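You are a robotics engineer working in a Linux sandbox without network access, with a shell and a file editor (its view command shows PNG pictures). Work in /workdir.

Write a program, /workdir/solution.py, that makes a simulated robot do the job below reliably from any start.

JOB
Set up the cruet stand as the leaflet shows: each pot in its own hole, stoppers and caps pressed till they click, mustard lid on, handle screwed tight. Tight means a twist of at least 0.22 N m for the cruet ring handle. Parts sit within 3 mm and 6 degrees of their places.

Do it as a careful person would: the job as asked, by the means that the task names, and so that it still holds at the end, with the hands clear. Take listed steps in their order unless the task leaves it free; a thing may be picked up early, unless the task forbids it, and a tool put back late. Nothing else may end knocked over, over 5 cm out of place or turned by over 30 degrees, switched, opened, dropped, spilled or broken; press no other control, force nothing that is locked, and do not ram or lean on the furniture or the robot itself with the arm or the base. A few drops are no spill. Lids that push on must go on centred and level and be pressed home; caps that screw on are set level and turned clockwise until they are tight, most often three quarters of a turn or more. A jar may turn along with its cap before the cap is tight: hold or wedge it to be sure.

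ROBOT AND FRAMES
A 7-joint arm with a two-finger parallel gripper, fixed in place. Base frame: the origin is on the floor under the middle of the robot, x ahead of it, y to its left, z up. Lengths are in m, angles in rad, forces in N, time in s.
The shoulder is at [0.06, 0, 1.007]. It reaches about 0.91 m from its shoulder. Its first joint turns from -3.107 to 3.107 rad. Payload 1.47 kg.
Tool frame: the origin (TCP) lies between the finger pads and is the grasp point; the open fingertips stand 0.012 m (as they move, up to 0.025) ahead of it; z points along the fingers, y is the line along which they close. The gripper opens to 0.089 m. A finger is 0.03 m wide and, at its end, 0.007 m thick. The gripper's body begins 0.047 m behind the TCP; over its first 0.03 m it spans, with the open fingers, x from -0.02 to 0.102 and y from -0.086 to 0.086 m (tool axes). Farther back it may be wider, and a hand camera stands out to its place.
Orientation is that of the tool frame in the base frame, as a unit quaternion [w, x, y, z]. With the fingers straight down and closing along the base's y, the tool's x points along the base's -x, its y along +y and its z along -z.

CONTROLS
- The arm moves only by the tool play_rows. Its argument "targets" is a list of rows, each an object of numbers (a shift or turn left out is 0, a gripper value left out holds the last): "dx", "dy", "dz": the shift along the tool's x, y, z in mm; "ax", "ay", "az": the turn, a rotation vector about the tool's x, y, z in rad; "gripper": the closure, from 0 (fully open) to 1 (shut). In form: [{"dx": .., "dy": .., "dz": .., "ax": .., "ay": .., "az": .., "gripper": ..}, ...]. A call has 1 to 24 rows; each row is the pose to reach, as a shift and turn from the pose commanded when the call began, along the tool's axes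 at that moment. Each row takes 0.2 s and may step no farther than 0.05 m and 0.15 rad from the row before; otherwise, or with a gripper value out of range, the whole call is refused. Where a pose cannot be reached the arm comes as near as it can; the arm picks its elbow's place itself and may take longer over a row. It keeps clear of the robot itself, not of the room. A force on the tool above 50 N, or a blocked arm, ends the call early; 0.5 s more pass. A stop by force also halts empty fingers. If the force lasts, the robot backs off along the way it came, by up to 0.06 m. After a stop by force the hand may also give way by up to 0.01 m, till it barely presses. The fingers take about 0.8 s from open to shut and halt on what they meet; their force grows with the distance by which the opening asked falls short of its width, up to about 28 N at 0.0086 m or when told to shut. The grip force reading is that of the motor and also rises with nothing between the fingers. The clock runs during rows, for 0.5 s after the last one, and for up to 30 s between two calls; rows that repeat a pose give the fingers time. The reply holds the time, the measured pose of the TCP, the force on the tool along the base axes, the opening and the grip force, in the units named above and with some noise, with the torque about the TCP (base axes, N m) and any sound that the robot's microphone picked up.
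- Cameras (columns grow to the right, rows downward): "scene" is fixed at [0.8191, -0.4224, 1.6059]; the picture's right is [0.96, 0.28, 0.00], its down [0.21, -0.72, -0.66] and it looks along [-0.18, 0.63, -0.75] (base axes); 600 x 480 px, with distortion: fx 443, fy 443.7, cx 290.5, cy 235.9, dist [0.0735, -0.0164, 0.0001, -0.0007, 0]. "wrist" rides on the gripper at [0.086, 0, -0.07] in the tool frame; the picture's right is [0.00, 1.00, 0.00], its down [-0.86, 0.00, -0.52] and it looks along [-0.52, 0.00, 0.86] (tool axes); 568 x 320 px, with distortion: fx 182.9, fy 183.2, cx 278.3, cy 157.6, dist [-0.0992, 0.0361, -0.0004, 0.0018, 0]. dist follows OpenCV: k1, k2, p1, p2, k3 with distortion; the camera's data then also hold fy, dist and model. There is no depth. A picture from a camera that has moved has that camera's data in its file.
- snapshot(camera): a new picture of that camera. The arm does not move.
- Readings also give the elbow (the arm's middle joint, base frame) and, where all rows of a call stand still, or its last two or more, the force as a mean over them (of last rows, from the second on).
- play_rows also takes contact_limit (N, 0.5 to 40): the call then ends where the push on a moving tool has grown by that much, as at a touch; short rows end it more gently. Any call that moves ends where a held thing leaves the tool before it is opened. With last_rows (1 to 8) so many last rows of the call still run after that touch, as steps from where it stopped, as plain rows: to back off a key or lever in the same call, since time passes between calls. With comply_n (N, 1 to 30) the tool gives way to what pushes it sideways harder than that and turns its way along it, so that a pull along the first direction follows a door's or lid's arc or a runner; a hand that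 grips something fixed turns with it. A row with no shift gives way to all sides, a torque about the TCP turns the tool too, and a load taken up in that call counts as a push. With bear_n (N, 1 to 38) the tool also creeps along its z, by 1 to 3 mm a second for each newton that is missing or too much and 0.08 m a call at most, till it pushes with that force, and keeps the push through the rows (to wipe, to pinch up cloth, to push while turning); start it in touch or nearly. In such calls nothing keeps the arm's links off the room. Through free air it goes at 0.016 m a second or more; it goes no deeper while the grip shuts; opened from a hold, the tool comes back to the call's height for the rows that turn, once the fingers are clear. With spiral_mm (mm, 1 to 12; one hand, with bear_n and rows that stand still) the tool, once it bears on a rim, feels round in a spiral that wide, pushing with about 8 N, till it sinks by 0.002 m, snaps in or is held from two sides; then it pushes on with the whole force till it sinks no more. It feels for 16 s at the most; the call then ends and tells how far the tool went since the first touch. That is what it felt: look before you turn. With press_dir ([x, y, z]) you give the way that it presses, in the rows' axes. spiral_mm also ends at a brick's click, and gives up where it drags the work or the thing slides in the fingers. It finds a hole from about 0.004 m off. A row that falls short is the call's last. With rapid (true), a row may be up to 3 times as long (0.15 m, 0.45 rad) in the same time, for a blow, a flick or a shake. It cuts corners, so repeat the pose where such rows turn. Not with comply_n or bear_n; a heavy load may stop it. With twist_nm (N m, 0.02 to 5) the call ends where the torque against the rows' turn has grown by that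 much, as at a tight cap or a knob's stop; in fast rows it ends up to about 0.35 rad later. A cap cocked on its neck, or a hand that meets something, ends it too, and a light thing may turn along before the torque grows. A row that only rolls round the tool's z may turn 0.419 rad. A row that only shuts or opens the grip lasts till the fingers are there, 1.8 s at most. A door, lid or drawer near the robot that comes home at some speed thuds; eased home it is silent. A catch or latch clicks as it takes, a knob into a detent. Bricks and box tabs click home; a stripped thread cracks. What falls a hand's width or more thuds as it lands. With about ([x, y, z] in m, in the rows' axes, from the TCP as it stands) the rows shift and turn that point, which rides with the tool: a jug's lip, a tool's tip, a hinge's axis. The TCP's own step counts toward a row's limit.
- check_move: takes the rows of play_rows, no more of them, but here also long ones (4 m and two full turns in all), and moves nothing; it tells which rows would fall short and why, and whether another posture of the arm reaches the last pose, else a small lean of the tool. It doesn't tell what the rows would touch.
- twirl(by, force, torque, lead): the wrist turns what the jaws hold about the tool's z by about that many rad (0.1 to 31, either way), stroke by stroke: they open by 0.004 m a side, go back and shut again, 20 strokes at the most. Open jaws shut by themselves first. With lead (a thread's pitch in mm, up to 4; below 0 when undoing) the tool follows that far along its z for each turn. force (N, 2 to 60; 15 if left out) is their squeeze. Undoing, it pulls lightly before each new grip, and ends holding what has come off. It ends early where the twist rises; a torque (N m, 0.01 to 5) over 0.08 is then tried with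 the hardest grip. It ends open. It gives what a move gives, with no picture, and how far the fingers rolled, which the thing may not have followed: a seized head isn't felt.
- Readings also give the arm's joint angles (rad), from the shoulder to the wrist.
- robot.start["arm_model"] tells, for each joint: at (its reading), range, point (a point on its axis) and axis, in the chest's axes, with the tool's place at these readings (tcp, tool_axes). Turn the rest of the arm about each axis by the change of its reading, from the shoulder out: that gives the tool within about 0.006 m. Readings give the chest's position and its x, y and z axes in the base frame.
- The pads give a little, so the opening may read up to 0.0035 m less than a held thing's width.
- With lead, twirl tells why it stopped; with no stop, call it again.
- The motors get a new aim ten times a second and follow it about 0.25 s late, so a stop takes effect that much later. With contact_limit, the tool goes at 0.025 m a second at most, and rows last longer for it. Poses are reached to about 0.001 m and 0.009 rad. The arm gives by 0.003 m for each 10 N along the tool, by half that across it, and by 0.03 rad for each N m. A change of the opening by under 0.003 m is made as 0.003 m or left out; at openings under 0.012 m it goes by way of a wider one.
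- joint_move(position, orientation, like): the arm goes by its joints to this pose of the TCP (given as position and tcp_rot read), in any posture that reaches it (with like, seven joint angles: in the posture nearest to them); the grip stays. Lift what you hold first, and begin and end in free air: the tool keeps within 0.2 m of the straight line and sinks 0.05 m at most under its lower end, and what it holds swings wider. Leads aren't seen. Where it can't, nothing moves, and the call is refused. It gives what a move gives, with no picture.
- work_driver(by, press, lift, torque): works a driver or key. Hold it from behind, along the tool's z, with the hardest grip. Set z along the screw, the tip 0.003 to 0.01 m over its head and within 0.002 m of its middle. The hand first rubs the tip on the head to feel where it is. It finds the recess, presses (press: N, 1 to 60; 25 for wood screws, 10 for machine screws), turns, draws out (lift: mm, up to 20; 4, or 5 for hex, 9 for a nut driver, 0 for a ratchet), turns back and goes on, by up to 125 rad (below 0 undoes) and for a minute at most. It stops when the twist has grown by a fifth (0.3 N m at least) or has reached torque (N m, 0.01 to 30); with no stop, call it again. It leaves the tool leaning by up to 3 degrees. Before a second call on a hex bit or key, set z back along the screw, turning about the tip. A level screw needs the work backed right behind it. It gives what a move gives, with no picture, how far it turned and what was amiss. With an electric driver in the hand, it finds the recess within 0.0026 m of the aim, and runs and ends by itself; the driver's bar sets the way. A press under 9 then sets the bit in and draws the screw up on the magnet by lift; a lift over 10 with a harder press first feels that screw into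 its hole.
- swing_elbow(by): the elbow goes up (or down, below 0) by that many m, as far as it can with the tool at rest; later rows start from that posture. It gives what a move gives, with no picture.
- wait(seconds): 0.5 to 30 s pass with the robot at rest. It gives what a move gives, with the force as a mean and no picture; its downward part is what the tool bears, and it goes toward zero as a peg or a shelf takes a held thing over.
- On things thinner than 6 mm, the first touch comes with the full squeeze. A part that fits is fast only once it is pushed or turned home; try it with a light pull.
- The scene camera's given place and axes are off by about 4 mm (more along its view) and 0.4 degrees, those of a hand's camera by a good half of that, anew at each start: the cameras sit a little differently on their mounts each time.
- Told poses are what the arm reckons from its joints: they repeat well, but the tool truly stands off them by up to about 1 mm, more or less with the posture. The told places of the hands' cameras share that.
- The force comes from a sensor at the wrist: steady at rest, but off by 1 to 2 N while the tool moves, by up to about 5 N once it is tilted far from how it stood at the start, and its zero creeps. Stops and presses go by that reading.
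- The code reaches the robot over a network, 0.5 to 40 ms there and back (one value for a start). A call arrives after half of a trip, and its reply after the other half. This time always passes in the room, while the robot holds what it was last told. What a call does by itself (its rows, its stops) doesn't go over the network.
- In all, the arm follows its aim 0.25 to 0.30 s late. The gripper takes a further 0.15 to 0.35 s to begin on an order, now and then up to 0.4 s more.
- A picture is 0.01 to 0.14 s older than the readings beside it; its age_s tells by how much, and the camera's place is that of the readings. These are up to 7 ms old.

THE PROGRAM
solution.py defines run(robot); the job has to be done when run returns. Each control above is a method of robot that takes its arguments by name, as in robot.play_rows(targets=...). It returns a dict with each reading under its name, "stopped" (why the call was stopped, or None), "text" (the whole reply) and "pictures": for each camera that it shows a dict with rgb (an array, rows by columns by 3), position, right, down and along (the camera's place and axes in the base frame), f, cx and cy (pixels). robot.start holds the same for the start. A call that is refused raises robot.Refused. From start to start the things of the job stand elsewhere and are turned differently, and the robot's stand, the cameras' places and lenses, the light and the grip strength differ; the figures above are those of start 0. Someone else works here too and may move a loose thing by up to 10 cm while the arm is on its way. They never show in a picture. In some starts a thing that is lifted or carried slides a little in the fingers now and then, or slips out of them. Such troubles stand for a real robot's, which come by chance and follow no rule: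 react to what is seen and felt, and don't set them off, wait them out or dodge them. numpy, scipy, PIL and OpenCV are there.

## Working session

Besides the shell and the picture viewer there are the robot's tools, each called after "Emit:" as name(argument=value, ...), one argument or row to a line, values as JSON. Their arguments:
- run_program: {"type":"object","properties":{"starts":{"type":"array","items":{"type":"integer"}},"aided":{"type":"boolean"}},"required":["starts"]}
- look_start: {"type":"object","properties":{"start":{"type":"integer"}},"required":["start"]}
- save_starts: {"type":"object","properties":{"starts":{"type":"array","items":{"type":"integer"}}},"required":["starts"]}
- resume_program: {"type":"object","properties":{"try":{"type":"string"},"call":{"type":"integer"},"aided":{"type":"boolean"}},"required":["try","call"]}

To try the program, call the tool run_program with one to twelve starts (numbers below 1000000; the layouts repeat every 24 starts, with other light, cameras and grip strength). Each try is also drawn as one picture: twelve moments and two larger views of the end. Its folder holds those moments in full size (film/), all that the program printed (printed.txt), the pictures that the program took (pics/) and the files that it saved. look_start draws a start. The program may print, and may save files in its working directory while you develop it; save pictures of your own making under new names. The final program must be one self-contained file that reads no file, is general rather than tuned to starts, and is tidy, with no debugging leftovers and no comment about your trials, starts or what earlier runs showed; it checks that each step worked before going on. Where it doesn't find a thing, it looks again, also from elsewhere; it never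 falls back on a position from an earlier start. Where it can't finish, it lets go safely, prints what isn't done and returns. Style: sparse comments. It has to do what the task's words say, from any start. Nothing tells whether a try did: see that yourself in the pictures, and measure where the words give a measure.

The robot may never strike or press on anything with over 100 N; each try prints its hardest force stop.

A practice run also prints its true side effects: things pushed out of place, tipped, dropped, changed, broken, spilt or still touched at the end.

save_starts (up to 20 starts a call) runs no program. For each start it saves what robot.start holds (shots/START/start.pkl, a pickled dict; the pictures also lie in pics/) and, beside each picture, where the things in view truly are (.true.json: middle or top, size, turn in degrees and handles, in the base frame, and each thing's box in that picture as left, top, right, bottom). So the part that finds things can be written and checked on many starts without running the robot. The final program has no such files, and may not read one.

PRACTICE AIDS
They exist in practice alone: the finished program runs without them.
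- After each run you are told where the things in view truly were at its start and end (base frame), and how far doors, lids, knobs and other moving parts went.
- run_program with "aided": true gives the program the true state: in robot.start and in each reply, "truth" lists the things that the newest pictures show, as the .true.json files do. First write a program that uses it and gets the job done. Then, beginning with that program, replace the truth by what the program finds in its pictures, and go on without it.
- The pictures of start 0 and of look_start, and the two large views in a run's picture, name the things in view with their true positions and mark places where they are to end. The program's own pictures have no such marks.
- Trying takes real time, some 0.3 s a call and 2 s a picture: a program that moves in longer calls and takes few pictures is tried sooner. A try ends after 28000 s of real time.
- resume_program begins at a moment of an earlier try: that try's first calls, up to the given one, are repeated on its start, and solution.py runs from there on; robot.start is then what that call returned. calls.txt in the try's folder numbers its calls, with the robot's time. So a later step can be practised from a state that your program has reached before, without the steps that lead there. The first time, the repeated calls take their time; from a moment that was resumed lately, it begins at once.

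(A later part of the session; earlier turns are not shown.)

```bash
cd /workdir/dev; cat p1_base.py p2_shapes.py p3_arm.py
```

```text
"""Sets up the cruet stand: sleeve, gallery, pots, lid and caps, cruets, stoppers, ring handle."""
import base64
import contextlib
import io
import itertools
from dataclasses import dataclass
from functools import cache, cached_property

import cv2
import numpy as np
from numpy.linalg import inv
from scipy import ndimage
from scipy.spatial.transform import Rotation
from devlog import *  # DEV

MM = 1e-3
DEG = np.pi / 180
UP = np.array([0.0, 0.0, 1.0])
TABLE = 0.74
OPEN = 0.0888


class Trouble(Exception):
    """A step did not work out; it may be tried again."""


# ---------------------------------------------------------------- geometry

def dot(a, b):
    return np.einsum('...i,...i', a, b)


def norm(v):
    return np.sqrt(dot(v, v))


def unit(v):
    return np.asarray(v) / (norm(v)[..., None] + 1e-12)


def rot(vec):
    return Rotation.from_rotvec(vec).as_matrix()


def rotvec(R):
    return Rotation.from_matrix(R).as_rotvec()


def frame(R=np.eye(3), p=(0.0, 0.0, 0.0)):
    R, p = np.asarray(R), np.asarray(p)
    T = np.zeros(np.broadcast_shapes(R.shape[:-2], p.shape[:-1]) + (4, 4))
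    T[..., :3, :3], T[..., :3, 3], T[..., 3, 3] = R, p, 1
    return T


def apply(T, points):
    """Points (n, 3) or (3,) through one pose, or (n, 3) through many."""
    shift = T[..., :3, 3] if T.ndim == 2 else T[..., None, :3, 3]
    return np.asarray(points) @ np.swapaxes(T[..., :3, :3], -1, -2) + shift


def shifted(T, by):
    return frame(p=by) @ T


def turn_z(angle):
    return frame(rot(np.multiply.outer(angle, UP)))


def heading(v):
    return np.arctan2(v[..., 1], v[..., 0])


def level(angle):
    return np.stack([np.cos(angle), np.sin(angle), 0 * angle], -1)


def angle_between(a, b):
    return np.arccos(np.clip(dot(unit(a), unit(b)), -1, 1))


def swing(a, b):
    """The smallest rotation that takes direction a to direction b."""
    n = np.cross(a, b)
    if norm(n) < 1e-9:
        n = np.cross(a, [0.6, 0.8, 0.1])
    return rot(unit(n) * angle_between(a, b))


def tool_rot(yaw, tilt=0.0):
    """Fingers down, the camera looking toward yaw; tilt swings the fingers that way."""
    return rot(np.multiply.outer(yaw, UP)) @ rot(np.multiply.outer(tilt, [0, -1, 0])) @ np.diag([-1.0, 1.0, -1.0])


def grid(*axes):
    """Every combination of the values, one array for each axis."""
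    return [values.ravel() for values in np.meshgrid(*axes, indexing='ij')]


def short_of(value, enough):
    return np.maximum(0, 1 - value / enough)


# ---------------------------------------------------------------- shapes, as signed distances

def beyond(a, b):
    """The signed distance to where both distances, at right angles to each other, are negative."""
    return np.sqrt(np.maximum(a, 0) ** 2 + np.maximum(b, 0) ** 2) + np.minimum(np.maximum(a, b), 0)


def off_axis(p, x=0.0, y=0.0):
    return np.sqrt((p[..., 0] - x * MM) ** 2 + (p[..., 1] - y * MM) ** 2)


def box(p, centre, half, corner=0.0):
    x, y, z = (np.abs(p[..., i] - centre[i] * MM) - half[i] * MM for i in range(3))
    return beyond(beyond(x + corner * MM, y + corner * MM) - corner * MM, z)


def slope(shape, p, step=0.3 * MM):
    d = shape(p[..., None, :] + step * np.vstack([np.eye(3), -np.eye(3)]))
    return (d[..., :3] - d[..., 3:]) / (2 * step)


class Turned:
    """A solid of revolution about z, from its outline (radius, height) in mm."""
    STEP, RIM = 0.25, 30.0

    def __init__(self, outline):
        line = np.array(outline, float)
        self.outline = line * MM
        r = np.arange(0, line[:, 0].max() + self.RIM, self.STEP)
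        z = np.arange(-self.RIM, line[-1, 1] + self.RIM, self.STEP)
        p = np.stack(np.meshgrid(r, z, indexing='ij'), -1)
        line = np.vstack([[0, line[0, 1]], line, [0, line[-1, 1]]])
        d = np.full(p.shape[:2], np.inf)
        for a, b in zip(line, line[1:]):
            t = np.clip((p - a) @ (b - a) / ((b - a) @ (b - a) + 1e-12), 0, 1)
            d = np.minimum(d, norm(p - a - t[..., None] * (b - a)))
        inside = p[..., 0] < np.interp(z, line[1:-1, 1], line[1:-1, 0], left=-1, right=-1)
        self.table = (np.where(inside, -d, d) * MM).astype(np.float32)

    def __call__(self, p):
        u = off_axis(p) / (self.STEP * MM)
        v = (p[..., 2] / MM + self.RIM) / self.STEP
        rows, cols = self.table.shape
        uc, vc = np.minimum(u, rows - 1.001), np.clip(v, 0, cols - 1.001)
        i, j = uc.astype(np.intp), vc.astype(np.intp)
        a, b, t, k = uc - i, vc - j, self.table.ravel(), i * cols + j
        d = (t[k] * (1 - b) + t[k + 1] * b) * (1 - a) + (t[k + cols] * (1 - b) + t[k + cols + 1] * b) * a
        return d + np.sqrt((u - uc) ** 2 + (v - vc) ** 2) * self.STEP * MM
from p1_base import *  # DEV


SHAKER = Turned([(14.5, 0), (16.5, 2), (16.5, 56), (13.3, 56.1), (13.3, 62.5), (12, 64)])
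CRUET = Turned([(21, 0), (23.5, 3), (23.5, 68), (21, 74), (12.5, 85), (10.7, 90), (10.7, 107), (12.5, 109),
                (12.5, 114)])
STEM = Turned([(12.5, 0), (12.5, 23), (5.8, 31), (5.8, 75), (3, 78)])
STUD = Turned([(6, 77), (4, 79), (4, 93), (1, 98)])
TURNED = {
    'sleeve': Turned([(14, 0), (14, 28)]),
    'mustard': Turned([(17.5, 0), (20, 3), (20, 54)]),
    'salt': SHAKER, 'pepper': SHAKER, 'oil': CRUET, 'vinegar': CRUET,
    'lid': Turned([(14, 0), (16, 2), (16, 6), (20, 6.1), (20, 9), (5.5, 12), (5, 16), (7.8, 20), (7.8, 24), (4, 28)]),
    'cap': Turned([(17, 0), (17, 13), (12.5, 17), (5, 18)]),
    'stopper': Turned([(5.7, 0), (7, 3), (7, 11), (11.8, 11.1), (11.8, 23.5), (10, 26.5), (6, 28)]),
}
RING_HEIGHT, RING_RADIUS, RING_WIRE = 98.5 * MM, 22 * MM, 4 * MM
# Where each pot goes, in mm on the foot (y toward the cruets), and the radii of its pad and hole.
SEATS = {'mustard': (0, -38.7, 18, 21), 'pepper': (66, -36, 14.7, 17.5), 'salt': (-66, -36, 14.7, 17.5),
         'vinegar': (58, 30, 21.5, 24.5), 'oil': (-58, 30, 21.5, 24.5)}
FOOT_TOP = 22 * MM


def handle_shape(p):
    wire = np.hypot(np.hypot(p[..., 0], p[..., 2] - RING_HEIGHT) - RING_RADIUS, p[..., 1]) - RING_WIRE
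    return np.minimum(STEM(p), wire)


def gallery_shape(p):
    plate = box(p, (0, -1, 3), (93.7, 64.2, 3))
    for x, y, _, hole in SEATS.values():
        plate = np.maximum(plate, hole * MM - off_axis(p, x, y))
    return np.minimum(plate, box(p, (0, 0, 15), (13, 13, 15)))


def foot_shape(p):
    return np.minimum(np.minimum(box(p, (0, 0, 11), (99.3, 69.3, 11), 13.5), box(p, (0, 0, 39), (6, 6, 38))), STUD(p))


def rack_shape(p):
    return np.minimum(box(p, (0, 0, 4), (135, 140, 4)), box(p, (0, 15, 11), (50, 14, 11)))


def rails_shape(p):
    rails = box(np.concatenate([np.abs(p[..., :1]), p[..., 1:]], -1), (28, 60, 8), (3.5, 60, 8))
    return np.minimum(np.minimum(box(p, (0, 0, 4), (135, 140, 4)), rails), box(p, (-85, -85, 10), (4, 4, 10), 4))


def leaflet_shape(p):
    return box((p - [0, 0, 0.1325]) @ rot([54.2 * DEG, 0, 0]), (0, 0, 0), (210, 162, 2))


@dataclass
class Kind:
    shape: object
    height: float
    radius: float
    marks: tuple = ()  # mouths, pads and fixtures as discs: x, y, z, radius (mm), and the way they face

    @property
    def bound(self):
        return np.hypot(self.height / 2, self.radius)

    @cached_property
    def corners(self):
        return np.transpose(grid(*zip(self.skin.min(0), self.skin.max(0))))

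    @cached_property
    def skin(self):
        """Points on the surface, about 6 mm apart."""
        across, along = np.arange(-self.radius, self.radius + 0.006, 0.006), np.arange(0, self.height + 0.006, 0.006)
        p = np.stack(np.meshgrid(across, across, along), -1).reshape(-1, 3)
        p = p[np.abs(self.shape(p)) < 0.0035]
        for _ in range(2):
            p = p - self.shape(p)[:, None] * unit(slope(self.shape, p))
        return p


ENDS = {'sleeve': [(0, 0, 28, 9, 1), (0, 0, 0, 9, -1)], 'mustard': [(0, 0, 54, 16.5, 1)], 'lid': [(0, 0, 22, 7.8, 1)],
        'cap': [(0, 0, 17.3, 9, 1), (0, 0, 0, 14, -1)], 'stopper': [(0, 0, 27, 9, 1), (0, 0, 0, 5.7, -1)],
        'salt': [(0, 0, 64, 10.3, 1)], 'pepper': [(0, 0, 64, 10.3, 1)],
        'oil': [(0, 0, 114, 7.3, 1)], 'vinegar': [(0, 0, 114, 7.3, 1)]}
KINDS = {name: Kind(s, s.outline[-1, 1], s.outline[:, 0].max(), ENDS.get(name, ())) for name, s in TURNED.items()}
KINDS.update(
    handle=Kind(handle_shape, 0.125, 0.0265), gallery=Kind(gallery_shape, 0.03, 0.115),
    foot=Kind(foot_shape, 0.098, 0.122, [(x, y, 22, pad, 1) for x, y, pad, _ in SEATS.values()]),
    rack=Kind(rack_shape, 0.022, 0.192, [(x, 15, 22, 14, 1) for x in (-36, -12, 12, 36)]),
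    rails=Kind(rails_shape, 0.02, 0.195, [(-85, -85, 17, 5, 1)] + [(x, y, 15, 4, 1) for x in (-28, 28) for y in range(4, 120, 8)]),
    leaflet=Kind(leaflet_shape, 0.265, 0.232))
BOARDS = ('rack', 'rails')
CLASSES = ('board', 'leaflet', 'foot', 'gallery', 'sleeve', 'mustard', 'lid', 'salt', 'pepper', 'cap', 'oil', 'vinegar',
           'stopper', 'handle', 'mark')


@dataclass(eq=False)
class Thing:
    kind: str
    T: np.ndarray
    placed: bool = False

    @property
    def label(self):
        return 'board' if self.kind in BOARDS else self.kind

    @property
    def axis(self):
        return self.T[:3, 2]

    @property
    def middle(self):
        return self.at(KINDS[self.kind].height / 2)

    def at(self, height):
        return self.T[:3, 3] + height * self.axis

    def skin(self, most):
        points = KINDS[self.kind].skin
        return apply(self.T, points[np.linspace(0, len(points) - 1, min(most, len(points))).astype(int)])

    def distance(self, points):
        return KINDS[self.kind].shape((points - self.T[:3, 3]) @ self.T[:3, :3])


def clearance(balls, things, most=0.03, floor=TABLE):
    """The least gap between each set of balls (..., n, 4) and the floor or the things."""
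    flat = balls.reshape(-1, 4)
    *centres, r = np.ascontiguousarray(flat.T)
    low, high = np.array(centres) - r, np.array(centres) + r
    gap, lowest, highest = np.minimum(low[2] - floor, most), low.min(1), high.max(1)
    for thing in things:
        corners = apply(thing.T, KINDS[thing.kind].corners)
        start, end = corners.min(0) - most, corners.max(0) + most
        if (lowest < end).all() and (highest > start).all():
            near = np.flatnonzero(((low < end[:, None]) & (high > start[:, None])).all(0))
            gap[near] = np.minimum(gap[near], thing.distance(flat[near, :3]) - r[near])
    return gap.reshape(balls.shape[:-1]).min(-1)


def as_balls(points, radius=0.0):
    return np.concatenate([points, np.full(points.shape[:-1] + (1,), radius)], -1)


def floor_under(point, things):
    column = np.array([(*point[:2], z) for z in np.arange(TABLE, max(point[2], TABLE + MM), 0.5 * MM)])
    return column[clearance(as_balls(column[:, None]), things) < 0.1 * MM, 2].max()


def moved(T, balls):
    p = apply(T, balls[:, :3])
    return np.concatenate([p, np.broadcast_to(balls[:, 3:], p.shape[:-1] + (1,))], -1)


# ---------------------------------------------------------------- the hand

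def tip_depth(width):
    return np.sqrt(0.055 ** 2 - (width / 2 - 0.009) ** 2) - 0.0299


def hand_balls(width):
    """The hand as balls (x, y, z, radius) in the tool frame; the pads are points."""
    w, t = width / 2 / MM, tip_depth(width) / MM
    pads = [(x, w + y, t - z, 0) for x in (-15, -7.5, 0, 7.5, 15) for y in (0, 7) for z in (0, 7, 14, 22, 30, 38)]
    links = [(x, w + 10, t - z, 4) for x in (-8, 0, 8) for z in (11, 19, 28, 37)]
    links += [(x, w + 11, t - 46, 9) for x in (-8, 8)] + [(x, (w + 31) / 2 + 2, (t - 122) / 2 + 8, 8) for x in (-8, 8)]
    links += [(0, w + 19, t - 54, 12), (0, w + 27, t - 63, 13), (0, w + 34, t - 76, 16)]
    links += [(x, y, -58, 14) for x in (-9, 9) for y in (0, 14, 28, 42)]
    links += [(x, y, -82, 22) for x in (-12, 12) for y in (0, 18, 36)]
    links += [(x, y, -115, 30) for x in (-11, 11) for y in (0, 24)] + [(0, 55, -145, 20)]
    links += [(-43, 6, -92, 20), (-43, 6, -115, 20), (90, 4, -80, 24), (68, 0, -105, 14), (50, 0, -122, 14)]
    links += [(0, 0, z, 48) for z in (-175, -210, -245, -280)]
    return np.unique(np.vstack([pads + links, np.multiply(pads + links, (1, -1, 1, 1))]), axis=0) * MM
from p2_shapes import *  # DEV


# ---------------------------------------------------------------- the arm

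class Chain:
    """The arm's kinematics, for many postures at once."""

    def __init__(self, start):
        model, chest = start['arm_model'], np.array(start['chest position'])
        self.zero = np.array(model['at'])
        self.low, self.high = np.array(model['range']).T + [[0.12], [-0.12]]
        self.low[3] = 0.62  # short of a straight elbow
        self.points, self.axes = np.array(model['point']) + chest, unit(np.array(model['axis']))
        self.tool = frame(np.array(model['tool_axes']).T, np.array(model['tcp']) + chest)
        self.cross, self.shoulder = np.cross(np.eye(3), self.axes[:, None]), self.points[1]

    def forward(self, q):
        R, t = np.eye(3), np.zeros((len(q), 3))
        points, axes = np.empty((2, len(q), 7, 3))
        for i, K in enumerate(self.cross):
            points[:, i], axes[:, i] = R @ self.points[i] + t, R @ self.axes[i]
            turn = (q[:, i] - self.zero[i])[:, None, None]
            R = R @ (np.eye(3) + np.sin(turn) * K + (1 - np.cos(turn)) * (K @ K))
            t = points[:, i] - R @ self.points[i]
        return frame(R, t) @ self.tool, points, axes

    def inverse(self, T, q, rounds=12, settle=0.0):
        """Postures near q for the tool poses T, and which are reached; settle draws the elbow upright."""
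        q = np.array(np.broadcast_to(q, (len(T), 7)))
        for k in range(rounds):
            now, points, axes = self.forward(q)
            error = np.hstack([T[:, :3, 3] - now[:, :3, 3], 0.3 * rotvec((T @ inv(now))[:, :3, :3])])
            J = np.concatenate([np.cross(axes, now[:, None, :3, 3] - points), 0.3 * axes], 2)
            Jt = J.transpose(0, 2, 1)
            wish = -settle * (k < rounds - 4) * q * [0, 0, 1, 0, 0.15, 0, 0]
            rest = error[..., None] - Jt @ wish[..., None]
            step = wish + (J @ np.linalg.solve(Jt @ J + 2e-4 * np.eye(6), rest))[..., 0]
            q += step / np.maximum(1, np.abs(step).max(1, keepdims=True) / 0.6)
            q[:, :6] = np.clip(q[:, :6], self.low[:6], self.high[:6])
        if settle:
            q[:, 6] = (q[:, 6] + np.pi) % (2 * np.pi) - np.pi
        return q, (norm(error) < 0.7 * MM) & (np.abs(q[:, 6]) < self.high[6])

    def postures(self, T):
        bearing = heading(T[:, :3, 3] - 0.25 * T[:, :3, 2] - self.shoulder)
        q = np.tile([0, 0.3, 0, 1.7, 0, 1.1, 0], (len(T), 1))
        q[:, 0] = bearing
        x = (inv(self.forward(q)[0]) @ T)[:, :3, :3]
        q[:, 6] = np.arctan2(x[:, 1, 0] - x[:, 0, 1], x[:, 0, 0] + x[:, 1, 1])
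        return self.inverse(T, q, 20, 0.4)

    def balls(self, q):
        """The wrist and the forearm as balls, and the tool's pose."""
        T, points, axes = self.forward(q)
        wrist, forearm = points[:, 5:6], axes[:, 4:5]
        back = forearm * np.sign(((points[:, 3:4] - wrist) * forearm).sum(-1, keepdims=True))
        p = np.concatenate([wrist + axes[:, 5:6] * np.array([[-0.04], [0.04]]),
                            wrist + back * np.arange(0.05, 0.36, 0.05)[:, None]], 1)
        return as_balls(p, 0.062), T


class Slipped(Trouble):
    """The held part has left the fingers."""


class Refused(Trouble):
    """The robot did not take a call."""


class Arm:
    """Moves the robot, clear of the things that are known."""

    def __init__(self, robot, things):
        self.robot, self.things, self.chain = robot, things, Chain(robot.start)
        self.floor, self.squeezing = TABLE, False
        self.held = self.hold = self.taken = None  # the part in the fingers, its pose there, and that pose when taken
        self.take(robot.start)

    def take(self, reply):
        w, x, y, z = reply['tcp_rot']
        self.T = frame(Rotation.from_quat([x, y, z, w]).as_matrix(), reply['position'])
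        self.q, self.width = np.array(reply['joint angles']), reply['gripper_width']
        self.force = np.array(reply.get('mean force', reply['ft_force']))
        if self.held:
            self.held.T = self.T @ self.hold

    def call(self, name, **args):
        try:
            reply = getattr(self.robot, name)(**args)
        except self.robot.Refused as why:
            log('   REFUSED', name, why)  # DEV
            raise Refused(f'{name} was refused: {why}') from None
        self.take(reply)
        log_reply(name, args, reply)  # DEV
        if self.held and 'left the tool' in (reply['stopped'] or ''):
            part, self.held = self.held, None
            part.T = shifted(part.T, UP * (TABLE + KINDS[part.kind].radius - part.middle[2]))
            raise Slipped(f'the {part.kind} slipped out')
        return reply

    def grip(self, width):
        self.squeezing = width == 0
        return self.call('play_rows', targets=[{'gripper': float(np.clip(1 - width / OPEN, 0, 1))}])

    def line(self, T, step=0.03, **options):
        """A straight move; the reply tells whether it was stopped."""
        while True:
            D = inv(self.T) @ T
            way = np.r_[D[:3, 3] / MM, rotvec(D[:3, :3])]
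            count = int(np.ceil(max(norm(D[:3, 3]) / step, norm(way[3:]) / 0.12, 1)))
            rows = [dict(zip(('dx', 'dy', 'dz', 'ax', 'ay', 'az'), (way * (i + 1) / count).tolist()))
                    for i in range(min(count, 24))]
            before = self.T
            reply = self.call('play_rows', targets=rows, **options)
            if count <= 24 or reply['stopped'] or norm((self.T - before)[:3, 3]) < step:
                return reply

    def reach(self, T, within=0.6 * MM, **options):
        """A straight move through free air that has to arrive."""
        for _ in range(3):
            stopped = self.line(T, **options)['stopped']
            off = inv(self.T) @ T
            miss = norm(off[:3, 3]) + 0.08 * norm(rotvec(off[:3, :3]))
            if stopped or miss < within:
                break
        if miss > within + 3 * MM:
            raise Trouble(f'the hand did not get there ({stopped or "out of reach"})')

    def nudge(self, by, **options):
        return self.line(shifted(self.T, by), **options)

    def roll(self, angle, step, **options):
        count = min(int(np.ceil(abs(angle) / step)), 24)
        return self.call('play_rows', targets=[{'az': angle * (i + 1) / count} for i in range(count)], **options)

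    def twist(self):
        return np.mean([self.call('wait', seconds=0.5)['moment'][2] for _ in range(3)])

    def sag(self):
        """The way in which to push so that the tool, as the arm gives, goes straight down."""
        return -UP - 0.25 * unit((self.T[:3, 3] - self.chain.shoulder) * [1, 1, 0])

    def push(self, force, zero, depth):
        """Presses down till something clicks, or the force or the depth is reached; tells whether it clicked."""
        lowest = self.T[2, 3] - depth
        for _ in range(14):
            load = self.force - zero
            if load[2] > force or self.T[2, 3] < lowest:
                break
            down = min(0.005, 0.001 + 0.0004 * (force - load[2]))
            reply = self.nudge(self.sag() * down + load * [1, 1, 0] * 0.15 * MM, step=0.002)
            if 'snap' in reply['text'] or 'click' in reply['text']:
                return True
            if reply['stopped']:
                break
        return False

    def ease(self, zero):
        """Backs off till the tool barely presses."""
        for _ in range(4):
            load = self.force - zero
            if load[2] < 3:
                break
            self.nudge(-self.sag() * (load[2] - 1) * 0.5 * MM + load * [1, 1, 0] * 0.15 * MM, step=0.005)

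    def body(self):
        """The hand and what it holds, as balls in the tool frame."""
        parts = [hand_balls(self.width)]
        if self.held:
            parts.append(as_balls(Thing(self.held.kind, self.hold).skin(300), 2 * MM))
        return np.vstack(parts)

    def gaps(self, q, body):
        """How clear the postures are, and where they put the tool."""
        links, T = self.chain.balls(q)
        others = [thing for thing in self.things if thing is not self.held]
        return clearance(np.concatenate([moved(T, body), links], 1), others, floor=self.floor), T[:, :3, 3]

    @staticmethod
    def between(a, b, step):
        count = int(np.ceil(max(np.abs(b - a)[:6].max(), abs(b - a)[6] / 4, 1e-6) / step))
        return a + np.linspace(0, 1, count + 1)[1:, None] * (b - a)

    def route(self, goal):
        """Postures that lead to the goal, straight or over raised stations; none if there is no way."""
        body, ends = self.body(), np.array([self.q, goal])
        end_gaps, end_points = self.gaps(ends, body)

        def free(a, b, step=0.02):
            gaps, points = self.gaps(self.between(a, b, step), body)
            need = end_gaps - 2 * MM + 0.15 * norm(points[:, None] - end_points)
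            return (gaps >= np.minimum(need.min(1), 0.025)).all()

        if free(self.q, goal):
            return [goal]
        stations = []
        for q, T in zip(ends, self.chain.forward(ends)[0]):
            up, back = grid([0, 0.03, 0.07, 0.12, 0.2, 0.3], [0, 0.04, 0.12, 0.25])
            inward = unit((self.chain.shoulder - T[:3, 3]) * [1, 1, 0])
            postures, reached = self.chain.inverse(shifted(T, np.outer(up, UP) + np.outer(back, inward)), q)
            stations.append([(cost, p) for cost, p, ok in zip(up + 1.5 * back, postures, reached) if ok and free(q, p)])
        for (_, a), (_, b) in sorted(itertools.product(*stations), key=lambda pair: pair[0][0] + pair[1][0]):
            if free(a, b, 0.15) and free(a, b):
                return [a, b, goal]
        return []

    def travel(self, T, goal=None):
        """Goes by the joints to a pose in free air."""
        if goal is None:
            (goal,), (reached,) = self.chain.postures(T[None])
            if not reached:
                raise Trouble('a pose is out of reach')
        last, stations = self.q, self.route(goal)
        if not stations:
            raise Trouble('there is no free way')
        for station in stations:
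            if np.abs(station - last).max() > 3e-3:
                for q in self.between(last, station, 0.9):
                    self.swing_to(q)
            last = station

    def swing_to(self, q):
        T = self.chain.forward(q[None])[0][0]
        x, y, z, w = Rotation.from_matrix(T[:3, :3]).as_quat().tolist()
        try:
            stopped = self.call('joint_move', position=T[:3, 3].tolist(), orientation=[w, x, y, z],
                                like=q.tolist())['stopped']
        except Refused:
            for T in self.chain.forward(self.between(self.q, q, 0.25))[0]:
                self.reach(T, 10 * MM)
            return
        if stopped:
            raise Trouble(f'the arm was stopped: {stopped}')
```

```bash
cd /workdir/dev; cat p4_view.py p5_fit.py
```

```text
from p3_arm import *  # DEV


# ---------------------------------------------------------------- pictures

ROWS = 288  # below this row the wrist camera sees only the palm


def fold(x):
    h, w, c = x.shape
    return x.reshape(h // 2, 2, w // 2, 2, c).transpose(0, 2, 1, 3, 4).reshape(h // 2, w // 2, 4 * c)


def unfold(x):
    h, w, c = x.shape
    return x.reshape(h, w, 2, 2, c // 4).transpose(0, 2, 1, 3, 4).reshape(2 * h, 2 * w, c // 4)


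class Segmenter:
    """A small U-Net that gives, for each pixel, the share that each class covers."""

    def __init__(self, weights=None):
        if weights is None and 'WEIGHTS' not in globals():  # DEV
            weights = dev_weights()  # DEV
        if weights is None:
            stored = np.load(io.BytesIO(base64.b85decode(WEIGHTS)))
            weights = [(stored[f'w{i}'] * stored[f's{i}'], stored[f'b{i}']) for i in range(len(stored) // 3)]
        self.weights = weights

    def __call__(self, rgb):
        layers = iter(self.weights)

        def mix(x):
            w, b = next(layers)
            return x @ w + b

        def conv(x):
            (w, b), (rows, cols, _), padded = next(layers), x.shape, np.pad(x, ((1, 1), (1, 1), (0, 0)))
            return np.maximum(b + sum(padded[i:i + rows, j:j + cols] @ w[i, j] for i in range(3) for j in range(3)), 0)

        cols = rgb.shape[1]
        x = np.pad(rgb, ((0, 0), (0, -cols % 16), (0, 0)), 'edge').astype(np.float32)
        x = conv(conv(fold(np.sqrt(x) / 3 - 3.3)))
        skips = []
        for _ in range(3):
            skips.append(x)
            x = mix(fold(x))
            x = x + conv(conv(x))
        while skips:
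            x = unfold(mix(x)) + skips.pop()
            x = x + conv(x)
        x = unfold(mix(conv(x)))[:, :cols]
        shares = np.exp(x[..., :-1] - x[..., :-1].max(-1, keepdims=True))
        shares = np.dstack([shares[..., 1:] / shares.sum(-1, keepdims=True), 0.5 + 0.5 * np.tanh(x[..., -1] / 2)])
        return dict(zip(CLASSES, np.ascontiguousarray(np.moveaxis(np.round(255 * shares).astype(np.uint8), -1, 0))))


def camera_pose(picture):
    return frame(rot(rotvec(np.array([picture['right'], picture['down'], picture['along']]).T)), picture['position'])


class View:
    """A wrist picture, segmented, with the camera's place."""

    def __init__(self, picture, maps, tool, width, mount):
        self.told = camera_pose(picture)
        self.lens = np.array([[picture['f'], 0, picture['cx']], [0, picture['fy'], picture['cy']], [0, 0, 1]])
        self.dist, self.size = np.array(picture['dist'], float), (ROWS, picture['rgb'].shape[1])
        self.maps, self.tool, self.width, self.mount = maps, tool, width, mount
        self.outlines, self.carried = {}, []

    @property
    def T(self):
        return self.told @ self.mount

    def project(self, points):
        """Pixels of the points, and which of them lie in the picture."""
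        p = apply(inv(self.T), points)
        z = np.maximum(p[..., 2], 0.4 * norm(p))
        x, y = p[..., 0] / z, p[..., 1] / z
        (k1, k2, p1, p2, k3), r2 = self.dist, x * x + y * y
        scale = 1 + r2 * (k1 + r2 * (k2 + r2 * k3)) + 2 * (p1 * y + p2 * x)
        uv = np.stack([x * scale + p2 * r2, y * scale + p1 * r2], -1) * self.lens.diagonal()[:2] + self.lens[:2, 2]
        return uv, (z == p[..., 2]) & (uv >= 0).all(-1) & (uv <= np.array(self.size[::-1]) - 1).all(-1)

    def rays(self, uv):
        """Directions of the pixels in the camera's frame."""
        if not len(uv):
            return np.zeros((0, 3))
        xy = cv2.undistortPointsIter(uv[:, None].astype(float), self.lens, self.dist, None, None, (1, 20, 0))[:, 0]
        return unit(np.c_[xy, np.ones(len(xy))])

    @cached_property
    def open(self):
        """The pixels that the fingers leave free."""
        mask = np.ones(self.size, np.uint8)
        w, t = self.width / 2 / MM, tip_depth(self.width) / MM
        slabs = (((15.5, w, w + 7.5, t + 0.5), (15.5, w, w + 7.5, t - 39)),
                 ((11, w + 6, w + 14, t - 7), (11, w + 4, w + 16, t - 38)),
                 ((14, w + 2, w + 19, t - 38), (14, w + 2, w + 23, t - 55)),
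                 ((13, w + 6, w + 25, t - 48), (13, 30, max(w + 38, 62), -58)),
                 ((14, w + 2, w + 16, t - 44), (14, 8, 32, -55)))
        for slab, side in itertools.product(slabs, (-1, 1)):
            corners = [(s * x, side * y, z) for x, y0, y1, z in slab for s in (-1, 1) for y in (y0, y1)]
            uv = self.project(apply(self.tool, np.array(corners) * MM))[0]
            cv2.fillConvexPoly(mask, cv2.convexHull(np.round(uv).astype(np.int32)), 0)
        return cv2.erode(mask, np.ones((3, 3))).astype(bool)

    def share(self, name, uv, inside=True):
        """The class's share at the pixels, and which of them can be seen."""
        u, v = np.moveaxis(np.clip(np.round(uv).astype(int), 0, np.array(self.size[::-1]) - 1), -1, 0)
        return self.maps[name][v, u] / 255, inside & self.open[v, u]

    def outline(self, name):
        """Rays through the class's borders, to a fraction of a pixel, and how sharp the border is there."""
        if name not in self.outlines:
            m = self.maps[name].astype(np.float32) / 255 - 0.5
            points, sharpness = [], []
            for step in ((0, 1), (1, 0)):
                a, b = m[:m.shape[0] - step[0], :m.shape[1] - step[1]], m[step[0]:, step[1]:]
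                v, u = np.nonzero((a * b < 0) & self.open[step[0]:, step[1]:])
                a, b = a[v, u], b[v, u]
                points.append(np.c_[u, v] + (a / (a - b))[:, None] * step[::-1])
                sharpness.append(np.abs(a - b))
            self.outlines[name] = self.rays(np.vstack(points)), np.concatenate(sharpness)
        return self.outlines[name]
from p4_view import *  # DEV


# ---------------------------------------------------------------- finding things in pictures

PIXEL = 1 / 183
FREE = np.array([0.03, 0.03, 0.03, 1.0, 1.0, 1.0])  # how far a pose may stray: x, y, z and the three turns
FLAT = np.array([0.03, 0.03, 1e-5, 1e-4, 1e-4, 1.0])
LEVEL = np.array([0.03, 0.03, 5e-4, 1e-4, 1e-4, 1.0])
SNUG = np.array([0.001, 0.001, 3e-4, 1e-4, 1e-4, 1.0])
FLIP = frame(rot([np.pi, 0, 0]))


def nearest(thing, origins, rays, limit=np.inf, rounds=3):
    """How far along each ray it passes closest to the thing, and how close."""
    half, rows = KINDS[thing.kind].bound, np.arange(len(rays))
    t, limit = ((thing.middle - origins) * rays).sum(-1), np.reshape(limit, (-1, 1))
    for count in [int(9 + half / 0.004) if half < 0.15 else 25] + [7] * rounds:
        ts = np.clip(t[:, None] + np.linspace(-half, half, count), 0.02, limit)
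        d = thing.distance(origins[..., None, :] + rays[:, None] * ts[..., None])
        k = d.argmin(1)
        t, half = ts[rows, k], 2 * half / (count - 1)
    return t, d[rows, k]


def on_marks(thing, origins, rays):
    """The same for the edges of the thing's marks, with the way out of the mark."""
    x, y, z, radius, facing = np.array(KINDS[thing.kind].marks).T
    towards = (rays @ thing.axis)[:, None]
    centres = apply(thing.T, np.c_[x, y, z] * MM) - origins[..., None, :]
    t = (centres @ thing.axis) / np.where(np.abs(towards) < 1e-3, 1e-3, towards)
    off = rays[:, None] * t[..., None] - centres
    d = np.where((towards * facing < -0.12) & (t > 0), norm(off) - radius * MM, 1.0)
    rows, k = np.arange(len(rays)), d.argmin(1)
    out = unit(off[rows, k])
    out = out - thing.axis * (out * rays).sum(-1, keepdims=True) / np.where(np.abs(towards) < 0.1, 1, towards)
    return np.maximum(t[rows, k], 0.02), d[rows, k] / norm(out), unit(out)


def passes(thing, origin, rays, margin):
    to = thing.middle - origin
    return (rays @ to > 0) & (norm(np.cross(rays, to)) < KINDS[thing.kind].bound + margin) | (norm(to) < KINDS[thing.kind].bound)


def hidden(origin, rays, t, others):
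    covered = np.zeros(len(rays), bool)
    for other in others:
        near = passes(other, origin, rays, 0.003) & ~covered
        if other.kind not in BOARDS and near.any():
            along, d = nearest(other, origin, rays[near], t[near] - 4 * MM, 1)
            covered[near] = d < 0.5 * MM + along * PIXEL
    return covered


class Edges:
    """The rays along a thing's outline and marks in some views, and the pose that it is expected near."""

    def __init__(self, thing, views, others, leeway=FREE, axes=np.eye(3), most=150):
        self.thing, self.views, self.leeway, self.axes, self.anchor = thing, views, leeway, axes, thing.T
        found = [np.zeros((0, 6))]
        for (i, view), mark in itertools.product(enumerate(views), range(1 + bool(KINDS[thing.kind].marks))):
            own, sharpness = view.outline('mark' if mark else thing.label)
            origin, rays = view.T[:3, 3], own @ view.T[:3, :3].T
            keep = np.flatnonzero(passes(thing, origin, rays, 0.008))
            keep = keep[np.linspace(0, len(keep) - 1, min(len(keep), most)).astype(int)]
            if len(keep):
                t = (on_marks if mark else nearest)(thing, origin, rays[keep])[0]
                keep = keep[~hidden(origin, rays[keep], t, others + view.carried)]
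                weight = np.minimum(sharpness[keep] / 0.5, 1) ** 2 * min(1, 30 / (len(keep) + 1))
                found.append(np.c_[own[keep], weight, np.tile([i, mark], (len(keep), 1))])
        found = np.vstack(found)
        self.own, self.weight, self.index, self.mark = found[:, :3], found[:, 3], found[:, 4].astype(int), found[:, 5] > 0

    def equations(self, scale):
        """Weighted misses in pixels, and how they change with the thing's pose and with the camera's mount."""
        cameras = np.array([view.T for view in self.views])[self.index]
        R, origins = cameras[:, :3, :3], cameras[:, :3, 3]
        rays = (R @ self.own[..., None])[..., 0]
        thing, mark = self.thing, self.mark
        t, d, out = np.zeros(len(rays)), np.zeros(len(rays)), np.zeros_like(rays)
        t[~mark], d[~mark] = nearest(thing, origins[~mark], rays[~mark])
        out[~mark] = slope(thing.distance, (origins + rays * t[:, None])[~mark])
        if mark.any():
            t[mark], d[mark], out[mark] = on_marks(thing, origins[mark], rays[mark])
        out -= rays * (out * rays).sum(-1, keepdims=True)
        self.miss = d / (t * PIXEL)
        root = np.sqrt(self.weight) * (norm(out) > 0.25) / (1 + (self.miss / scale) ** 2) / 0.4
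        out, arm = unit(out) * (root / (t * PIXEL))[:, None], rays * t[:, None]
        by_pose = -np.hstack([out @ self.axes, np.cross(origins + arm - thing.middle, out) @ self.axes])
        by_mount = np.hstack([(v[:, None] @ R)[:, 0] for v in (out, np.cross(arm, out))])
        return self.miss * root, by_pose, by_mount

    def strayed(self):
        anchor = Thing(self.thing.kind, self.anchor)
        return np.r_[(self.thing.middle - anchor.middle) @ self.axes, rotvec((self.thing.T @ inv(anchor.T))[:3, :3]) @ self.axes]

    def shift(self, step):
        middle, axis, turn = self.thing.middle, self.thing.axis, self.axes @ step[3:]
        R = rot(turn - axis * (axis @ turn) * (self.thing.kind in TURNED))
        self.thing.T = frame(R, middle + self.axes @ step[:3] - R @ middle) @ self.thing.T


def fit(edges, scales=(6, 4, 3, 2, 1.5, 1.2, 1.2), mount=None, slack=(0.004,) * 3 + (0.006,) * 3):
    """Moves the things, and the camera's mount if given, till their outlines match."""
    prior = np.concatenate([e.leeway for e in edges] + [[1e-7] * 6 if mount is None else slack]) ** -2.0
    for scale in scales:
        off = np.zeros(6) if mount is None else np.r_[mount[:3, 3], rotvec(mount[:3, :3])]
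        H, g = np.diag(prior), prior * np.concatenate([e.strayed() for e in edges] + [off])
        for i, e in enumerate(edges):
            miss, by_pose, by_mount = e.equations(scale)
            J, own = np.hstack([by_pose, by_mount]), np.r_[6 * i:6 * i + 6, -6:0]
            H[np.ix_(own, own)] += J.T @ J
            g[own] += J.T @ miss
        damping = np.tile([0.004] * 3 + [0.12] * 3, len(edges) + 1) ** -2.0
        step = -np.linalg.solve(H + np.diag(damping), g).reshape(-1, 6)
        for e, own in zip(edges, step):
            e.shift(own * (1.3 if scale > 1.5 else 1))
        if mount is not None:
            mount[:] = mount @ frame(rot(step[-1, 3:]), step[-1, :3])


class Patch:
    """Pixels round a thing in some views, to tell how well a pose explains them."""

    def __init__(self, thing, views, others, across=30):
        self.parts, bound = [], KINDS[thing.kind].bound
        shell = thing.middle + bound * unit(np.array(list(itertools.product((-1, 0, 1), repeat=3)), float))
        for view in views:
            uv = np.clip(view.project(shell)[0], 0, np.array(view.size[::-1]) - 1)
            low, high = uv.min(0), uv.max(0)
            step = max(1, np.sqrt(np.prod(high - low)) / across)
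            uv = np.round(np.mgrid[low[0]:high[0]:step, low[1]:high[1]:step].reshape(2, -1).T)
            (share, free), marks = view.share(thing.label, uv), view.share('mark', uv)[0]
            origin, rays = view.T[:3, 3], view.rays(uv) @ view.T[:3, :3].T
            free &= passes(thing, origin, rays, 0)
            if free.any():
                t = nearest(thing, origin, rays[free], rounds=1)[0]
                free[free] = (share[free] > 0.5) | ~hidden(origin, rays[free], t, others + view.carried)
            self.parts.append((origin, rays[free], share[free], (marks * share)[free]))

    def overlaps(self, thing):
        """For each view the area that model and picture share, and the area that either covers."""
        sums = np.zeros((len(self.parts), 2))
        for total, (origin, rays, share, marks) in zip(sums, self.parts):
            if len(rays):
                layers = [(nearest(thing, origin, rays, rounds=2), share, 1)]
                if KINDS[thing.kind].marks:
                    layers.append((on_marks(thing, origin, rays), marks, 1.5))
                for (t, d, *_), seen, weight in layers:
                    model = np.clip(0.5 - d / (t * PIXEL), 0, 1)
                    total += weight * np.array([np.minimum(model, seen).sum(), np.maximum(model, seen).sum()])
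        return sums

    def agreement(self, thing):
        shared, either = self.overlaps(thing).sum(0)
        return shared / (either + 3)


class Votes:
    """A grid over the table that tells where the views agree on a class."""
    CELL = 0.01

    def __init__(self, views, centre, half, height):
        self.corner = np.r_[centre[:2] - half, TABLE + self.CELL / 2]
        counts = np.round(np.array([2 * half, 2 * half, height]) / self.CELL).astype(int)
        grid = self.corner + self.CELL * np.moveaxis(np.indices(counts), 0, -1)
        self.views, self.pixels = views, []
        for view in views:
            uv, inside = view.project(grid)
            u, v = np.moveaxis(np.round(uv * inside[..., None]).astype(np.int32), -1, 0)
            self.pixels.append((v * view.size[1] + u, inside & view.open[v, u]))

    def of(self, label):
        total, count, best = 0, 0, 0
        for view, (pixel, free) in zip(self.views, self.pixels):
            share = view.maps[label].ravel()[pixel] * free / np.float32(255)
            total, count, best = total + share, count + free, np.maximum(best, share)
        return (total - best) / np.maximum(count - 1, 1).astype(np.float32) * (count > 1)

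    def spots(self, kind, most, lift=0.0):
        """Likely poses: big things level and that far above the table, parts upright at any height."""
        size, votes = KINDS[kind], self.of(Thing(kind, None).label)
        if size.bound < 0.1:
            score, yaws = ndimage.gaussian_filter(votes, size.bound / 2.2 / self.CELL, mode='constant'), None
        else:
            skin = Thing(kind, frame(p=UP * lift)).skin(260)
            padded, (nx, ny, nz) = np.pad(np.moveaxis(votes, 2, 0), ((0, 0), (25, 25), (25, 25))), votes.shape
            yaws = np.arange(0, 360, 7.5) * DEG
            cells = np.round(apply(turn_z(yaws), skin) / self.CELL + [25, 25, -0.45]).astype(int)
            score = np.dstack([sum(padded[min(k, nz - 1), i:i + nx, j:j + ny] for i, j, k in c) for c in cells]) / len(skin)
        found = []
        while len(found) < most and score.max() > 0.04:
            i, j, k = np.unravel_index(score.argmax(), score.shape)
            p = self.corner + self.CELL * np.array([i, j, k])
            if yaws is None:
                found.append(frame(p=p - UP * size.height / 2))
            else:
                found.append(frame(rot(UP * yaws[k]), [p[0], p[1], TABLE + lift]))
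            r = int(np.ceil(size.radius * (1.3 if yaws is None else 0.9) / self.CELL))
            score[max(i - r, 0):i + r + 1, max(j - r, 0):j + r + 1] = 0
        return found


def about_middle(kind, T, turns):
    centre = frame(p=UP * KINDS[kind].height / 2)
    return T @ centre @ turns @ inv(centre)


def guesses(kind, T):
    """Poses about the same middle from which to start fitting."""
    if KINDS[kind].bound > 0.1:
        return T @ turn_z(np.arange(0, 360, 30 if kind == 'leaflet' else 90) * DEG)
    lying = turn_z(np.arange(8) * 45 * DEG) @ frame(rot([90 * DEG, 0, 0]))
    ends = turn_z(np.arange(3) * 60 * DEG) if kind == 'handle' else np.array([np.eye(4), FLIP])
    upright = frame(p=Thing(kind, T).middle - UP * KINDS[kind].height / 2)
    return np.concatenate([[T], about_middle(kind, upright, np.concatenate([ends, lying]))])


def leeway_of(kind):
    if kind == 'gallery':
        return np.array([0.03, 0.03, 0.01, 0.15, 0.15, 1.0])
    return FLAT if KINDS[kind].bound > 0.1 else FREE


def refine(thing, views, others, leeway=None, scales=(3, 2, 1.5, 1.2, 1.2), **options):
    fit([Edges(thing, views, others, leeway_of(thing.kind) if leeway is None else leeway, **options)], scales)
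    return thing


def standing(thing, way, height):
    """The thing stood on one end, with that end at the height."""
    R = swing(thing.axis, way * UP) @ thing.T[:3, :3]
    return Thing(thing.kind, frame(R, [*thing.middle[:2], height + KINDS[thing.kind].height * (way < 0)]))


def unlikely(thing, others, views):
    """A penalty for reaching into the table or a board, or for hanging in the air."""
    slack = min(0.02 * min(norm(view.T[:3, 3] - thing.middle) for view in views), 0.008)
    points = thing.skin(120)
    ground = np.c_[points[:, :2], np.full(len(points), TABLE + 0.004)]
    for board in others:
        if board.kind in BOARDS:
            ground[board.distance(ground) < -0.0035, 2] = TABLE + 0.012
    sunk, afloat = (ground - points)[:, 2].max() - 0.004, clearance(as_balls(points), others)
    return np.clip((max(sunk, afloat * (thing.kind != 'gallery')) / slack - 1) * 0.12, 0, 0.3)


def identify(kind, T, views, others, seat=None):
    """The pose near T that best explains the views, how well it does, and its lead over quite different poses."""
    tries = [Thing(kind, guess) for guess in guesses(kind, T)]
    patch = Patch(tries[0], views, others)
    edges = Edges(tries[0], views, others, leeway_of(kind), most=40)
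    for thing in tries:
        edges.thing, edges.anchor = thing, thing.T
        fit([edges], (10, 6, 4, 3, 2, 2))
    tries = [refine(thing, views, others, most=80) for thing in sorted(tries, key=patch.agreement)[-3:]]
    best, small = max(tries, key=patch.agreement), KINDS[kind].bound < 0.1
    if small:
        tries.append(refine(Thing(kind, about_middle(kind, best.T, FLIP)), views, others, most=80))
        floor = floor_under(best.middle, others)
        tries += [refine(standing(best, way, floor), views, others, LEVEL, most=80) for way in (1, -1)]
        if seat is not None and norm(seat - best.middle) < 0.08:
            tries.append(refine(Thing(kind, frame(standing(best, 1, 0).T[:3, :3], seat)), views, others, SNUG, most=80))
    patch = Patch(best, views, others, 45)
    scores = np.array([patch.agreement(thing) - unlikely(thing, others, views) for thing in tries])
    scores[4:] += 0.02
    scores[6:] += 0.15 * (1 - scores.max())
    best = tries[scores.argmax()]
    turn = np.array([angle_between(*(t.axis if small else t.T[:3, 0] for t in (thing, best))) for thing in tries])
    rivals = scores[(turn > 50 * DEG) & ((turn < 130 * DEG) | (kind != 'sleeve'))]
    return best, scores.max(), scores.max() - rivals.max(initial=0)


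def presence(view, thing, others):
    """How much of the thing the view should show, and how much of that it does show."""
    points, origin = thing.skin(60), view.T[:3, 3]
    share, free = view.share(thing.label, *view.project(points))
    if free.any():
        sight = points[free] - origin
        free[free] = ~hidden(origin, unit(sight), norm(sight), others + view.carried)
    return free.mean(), share[free].sum() / max(free.sum(), 1)
```

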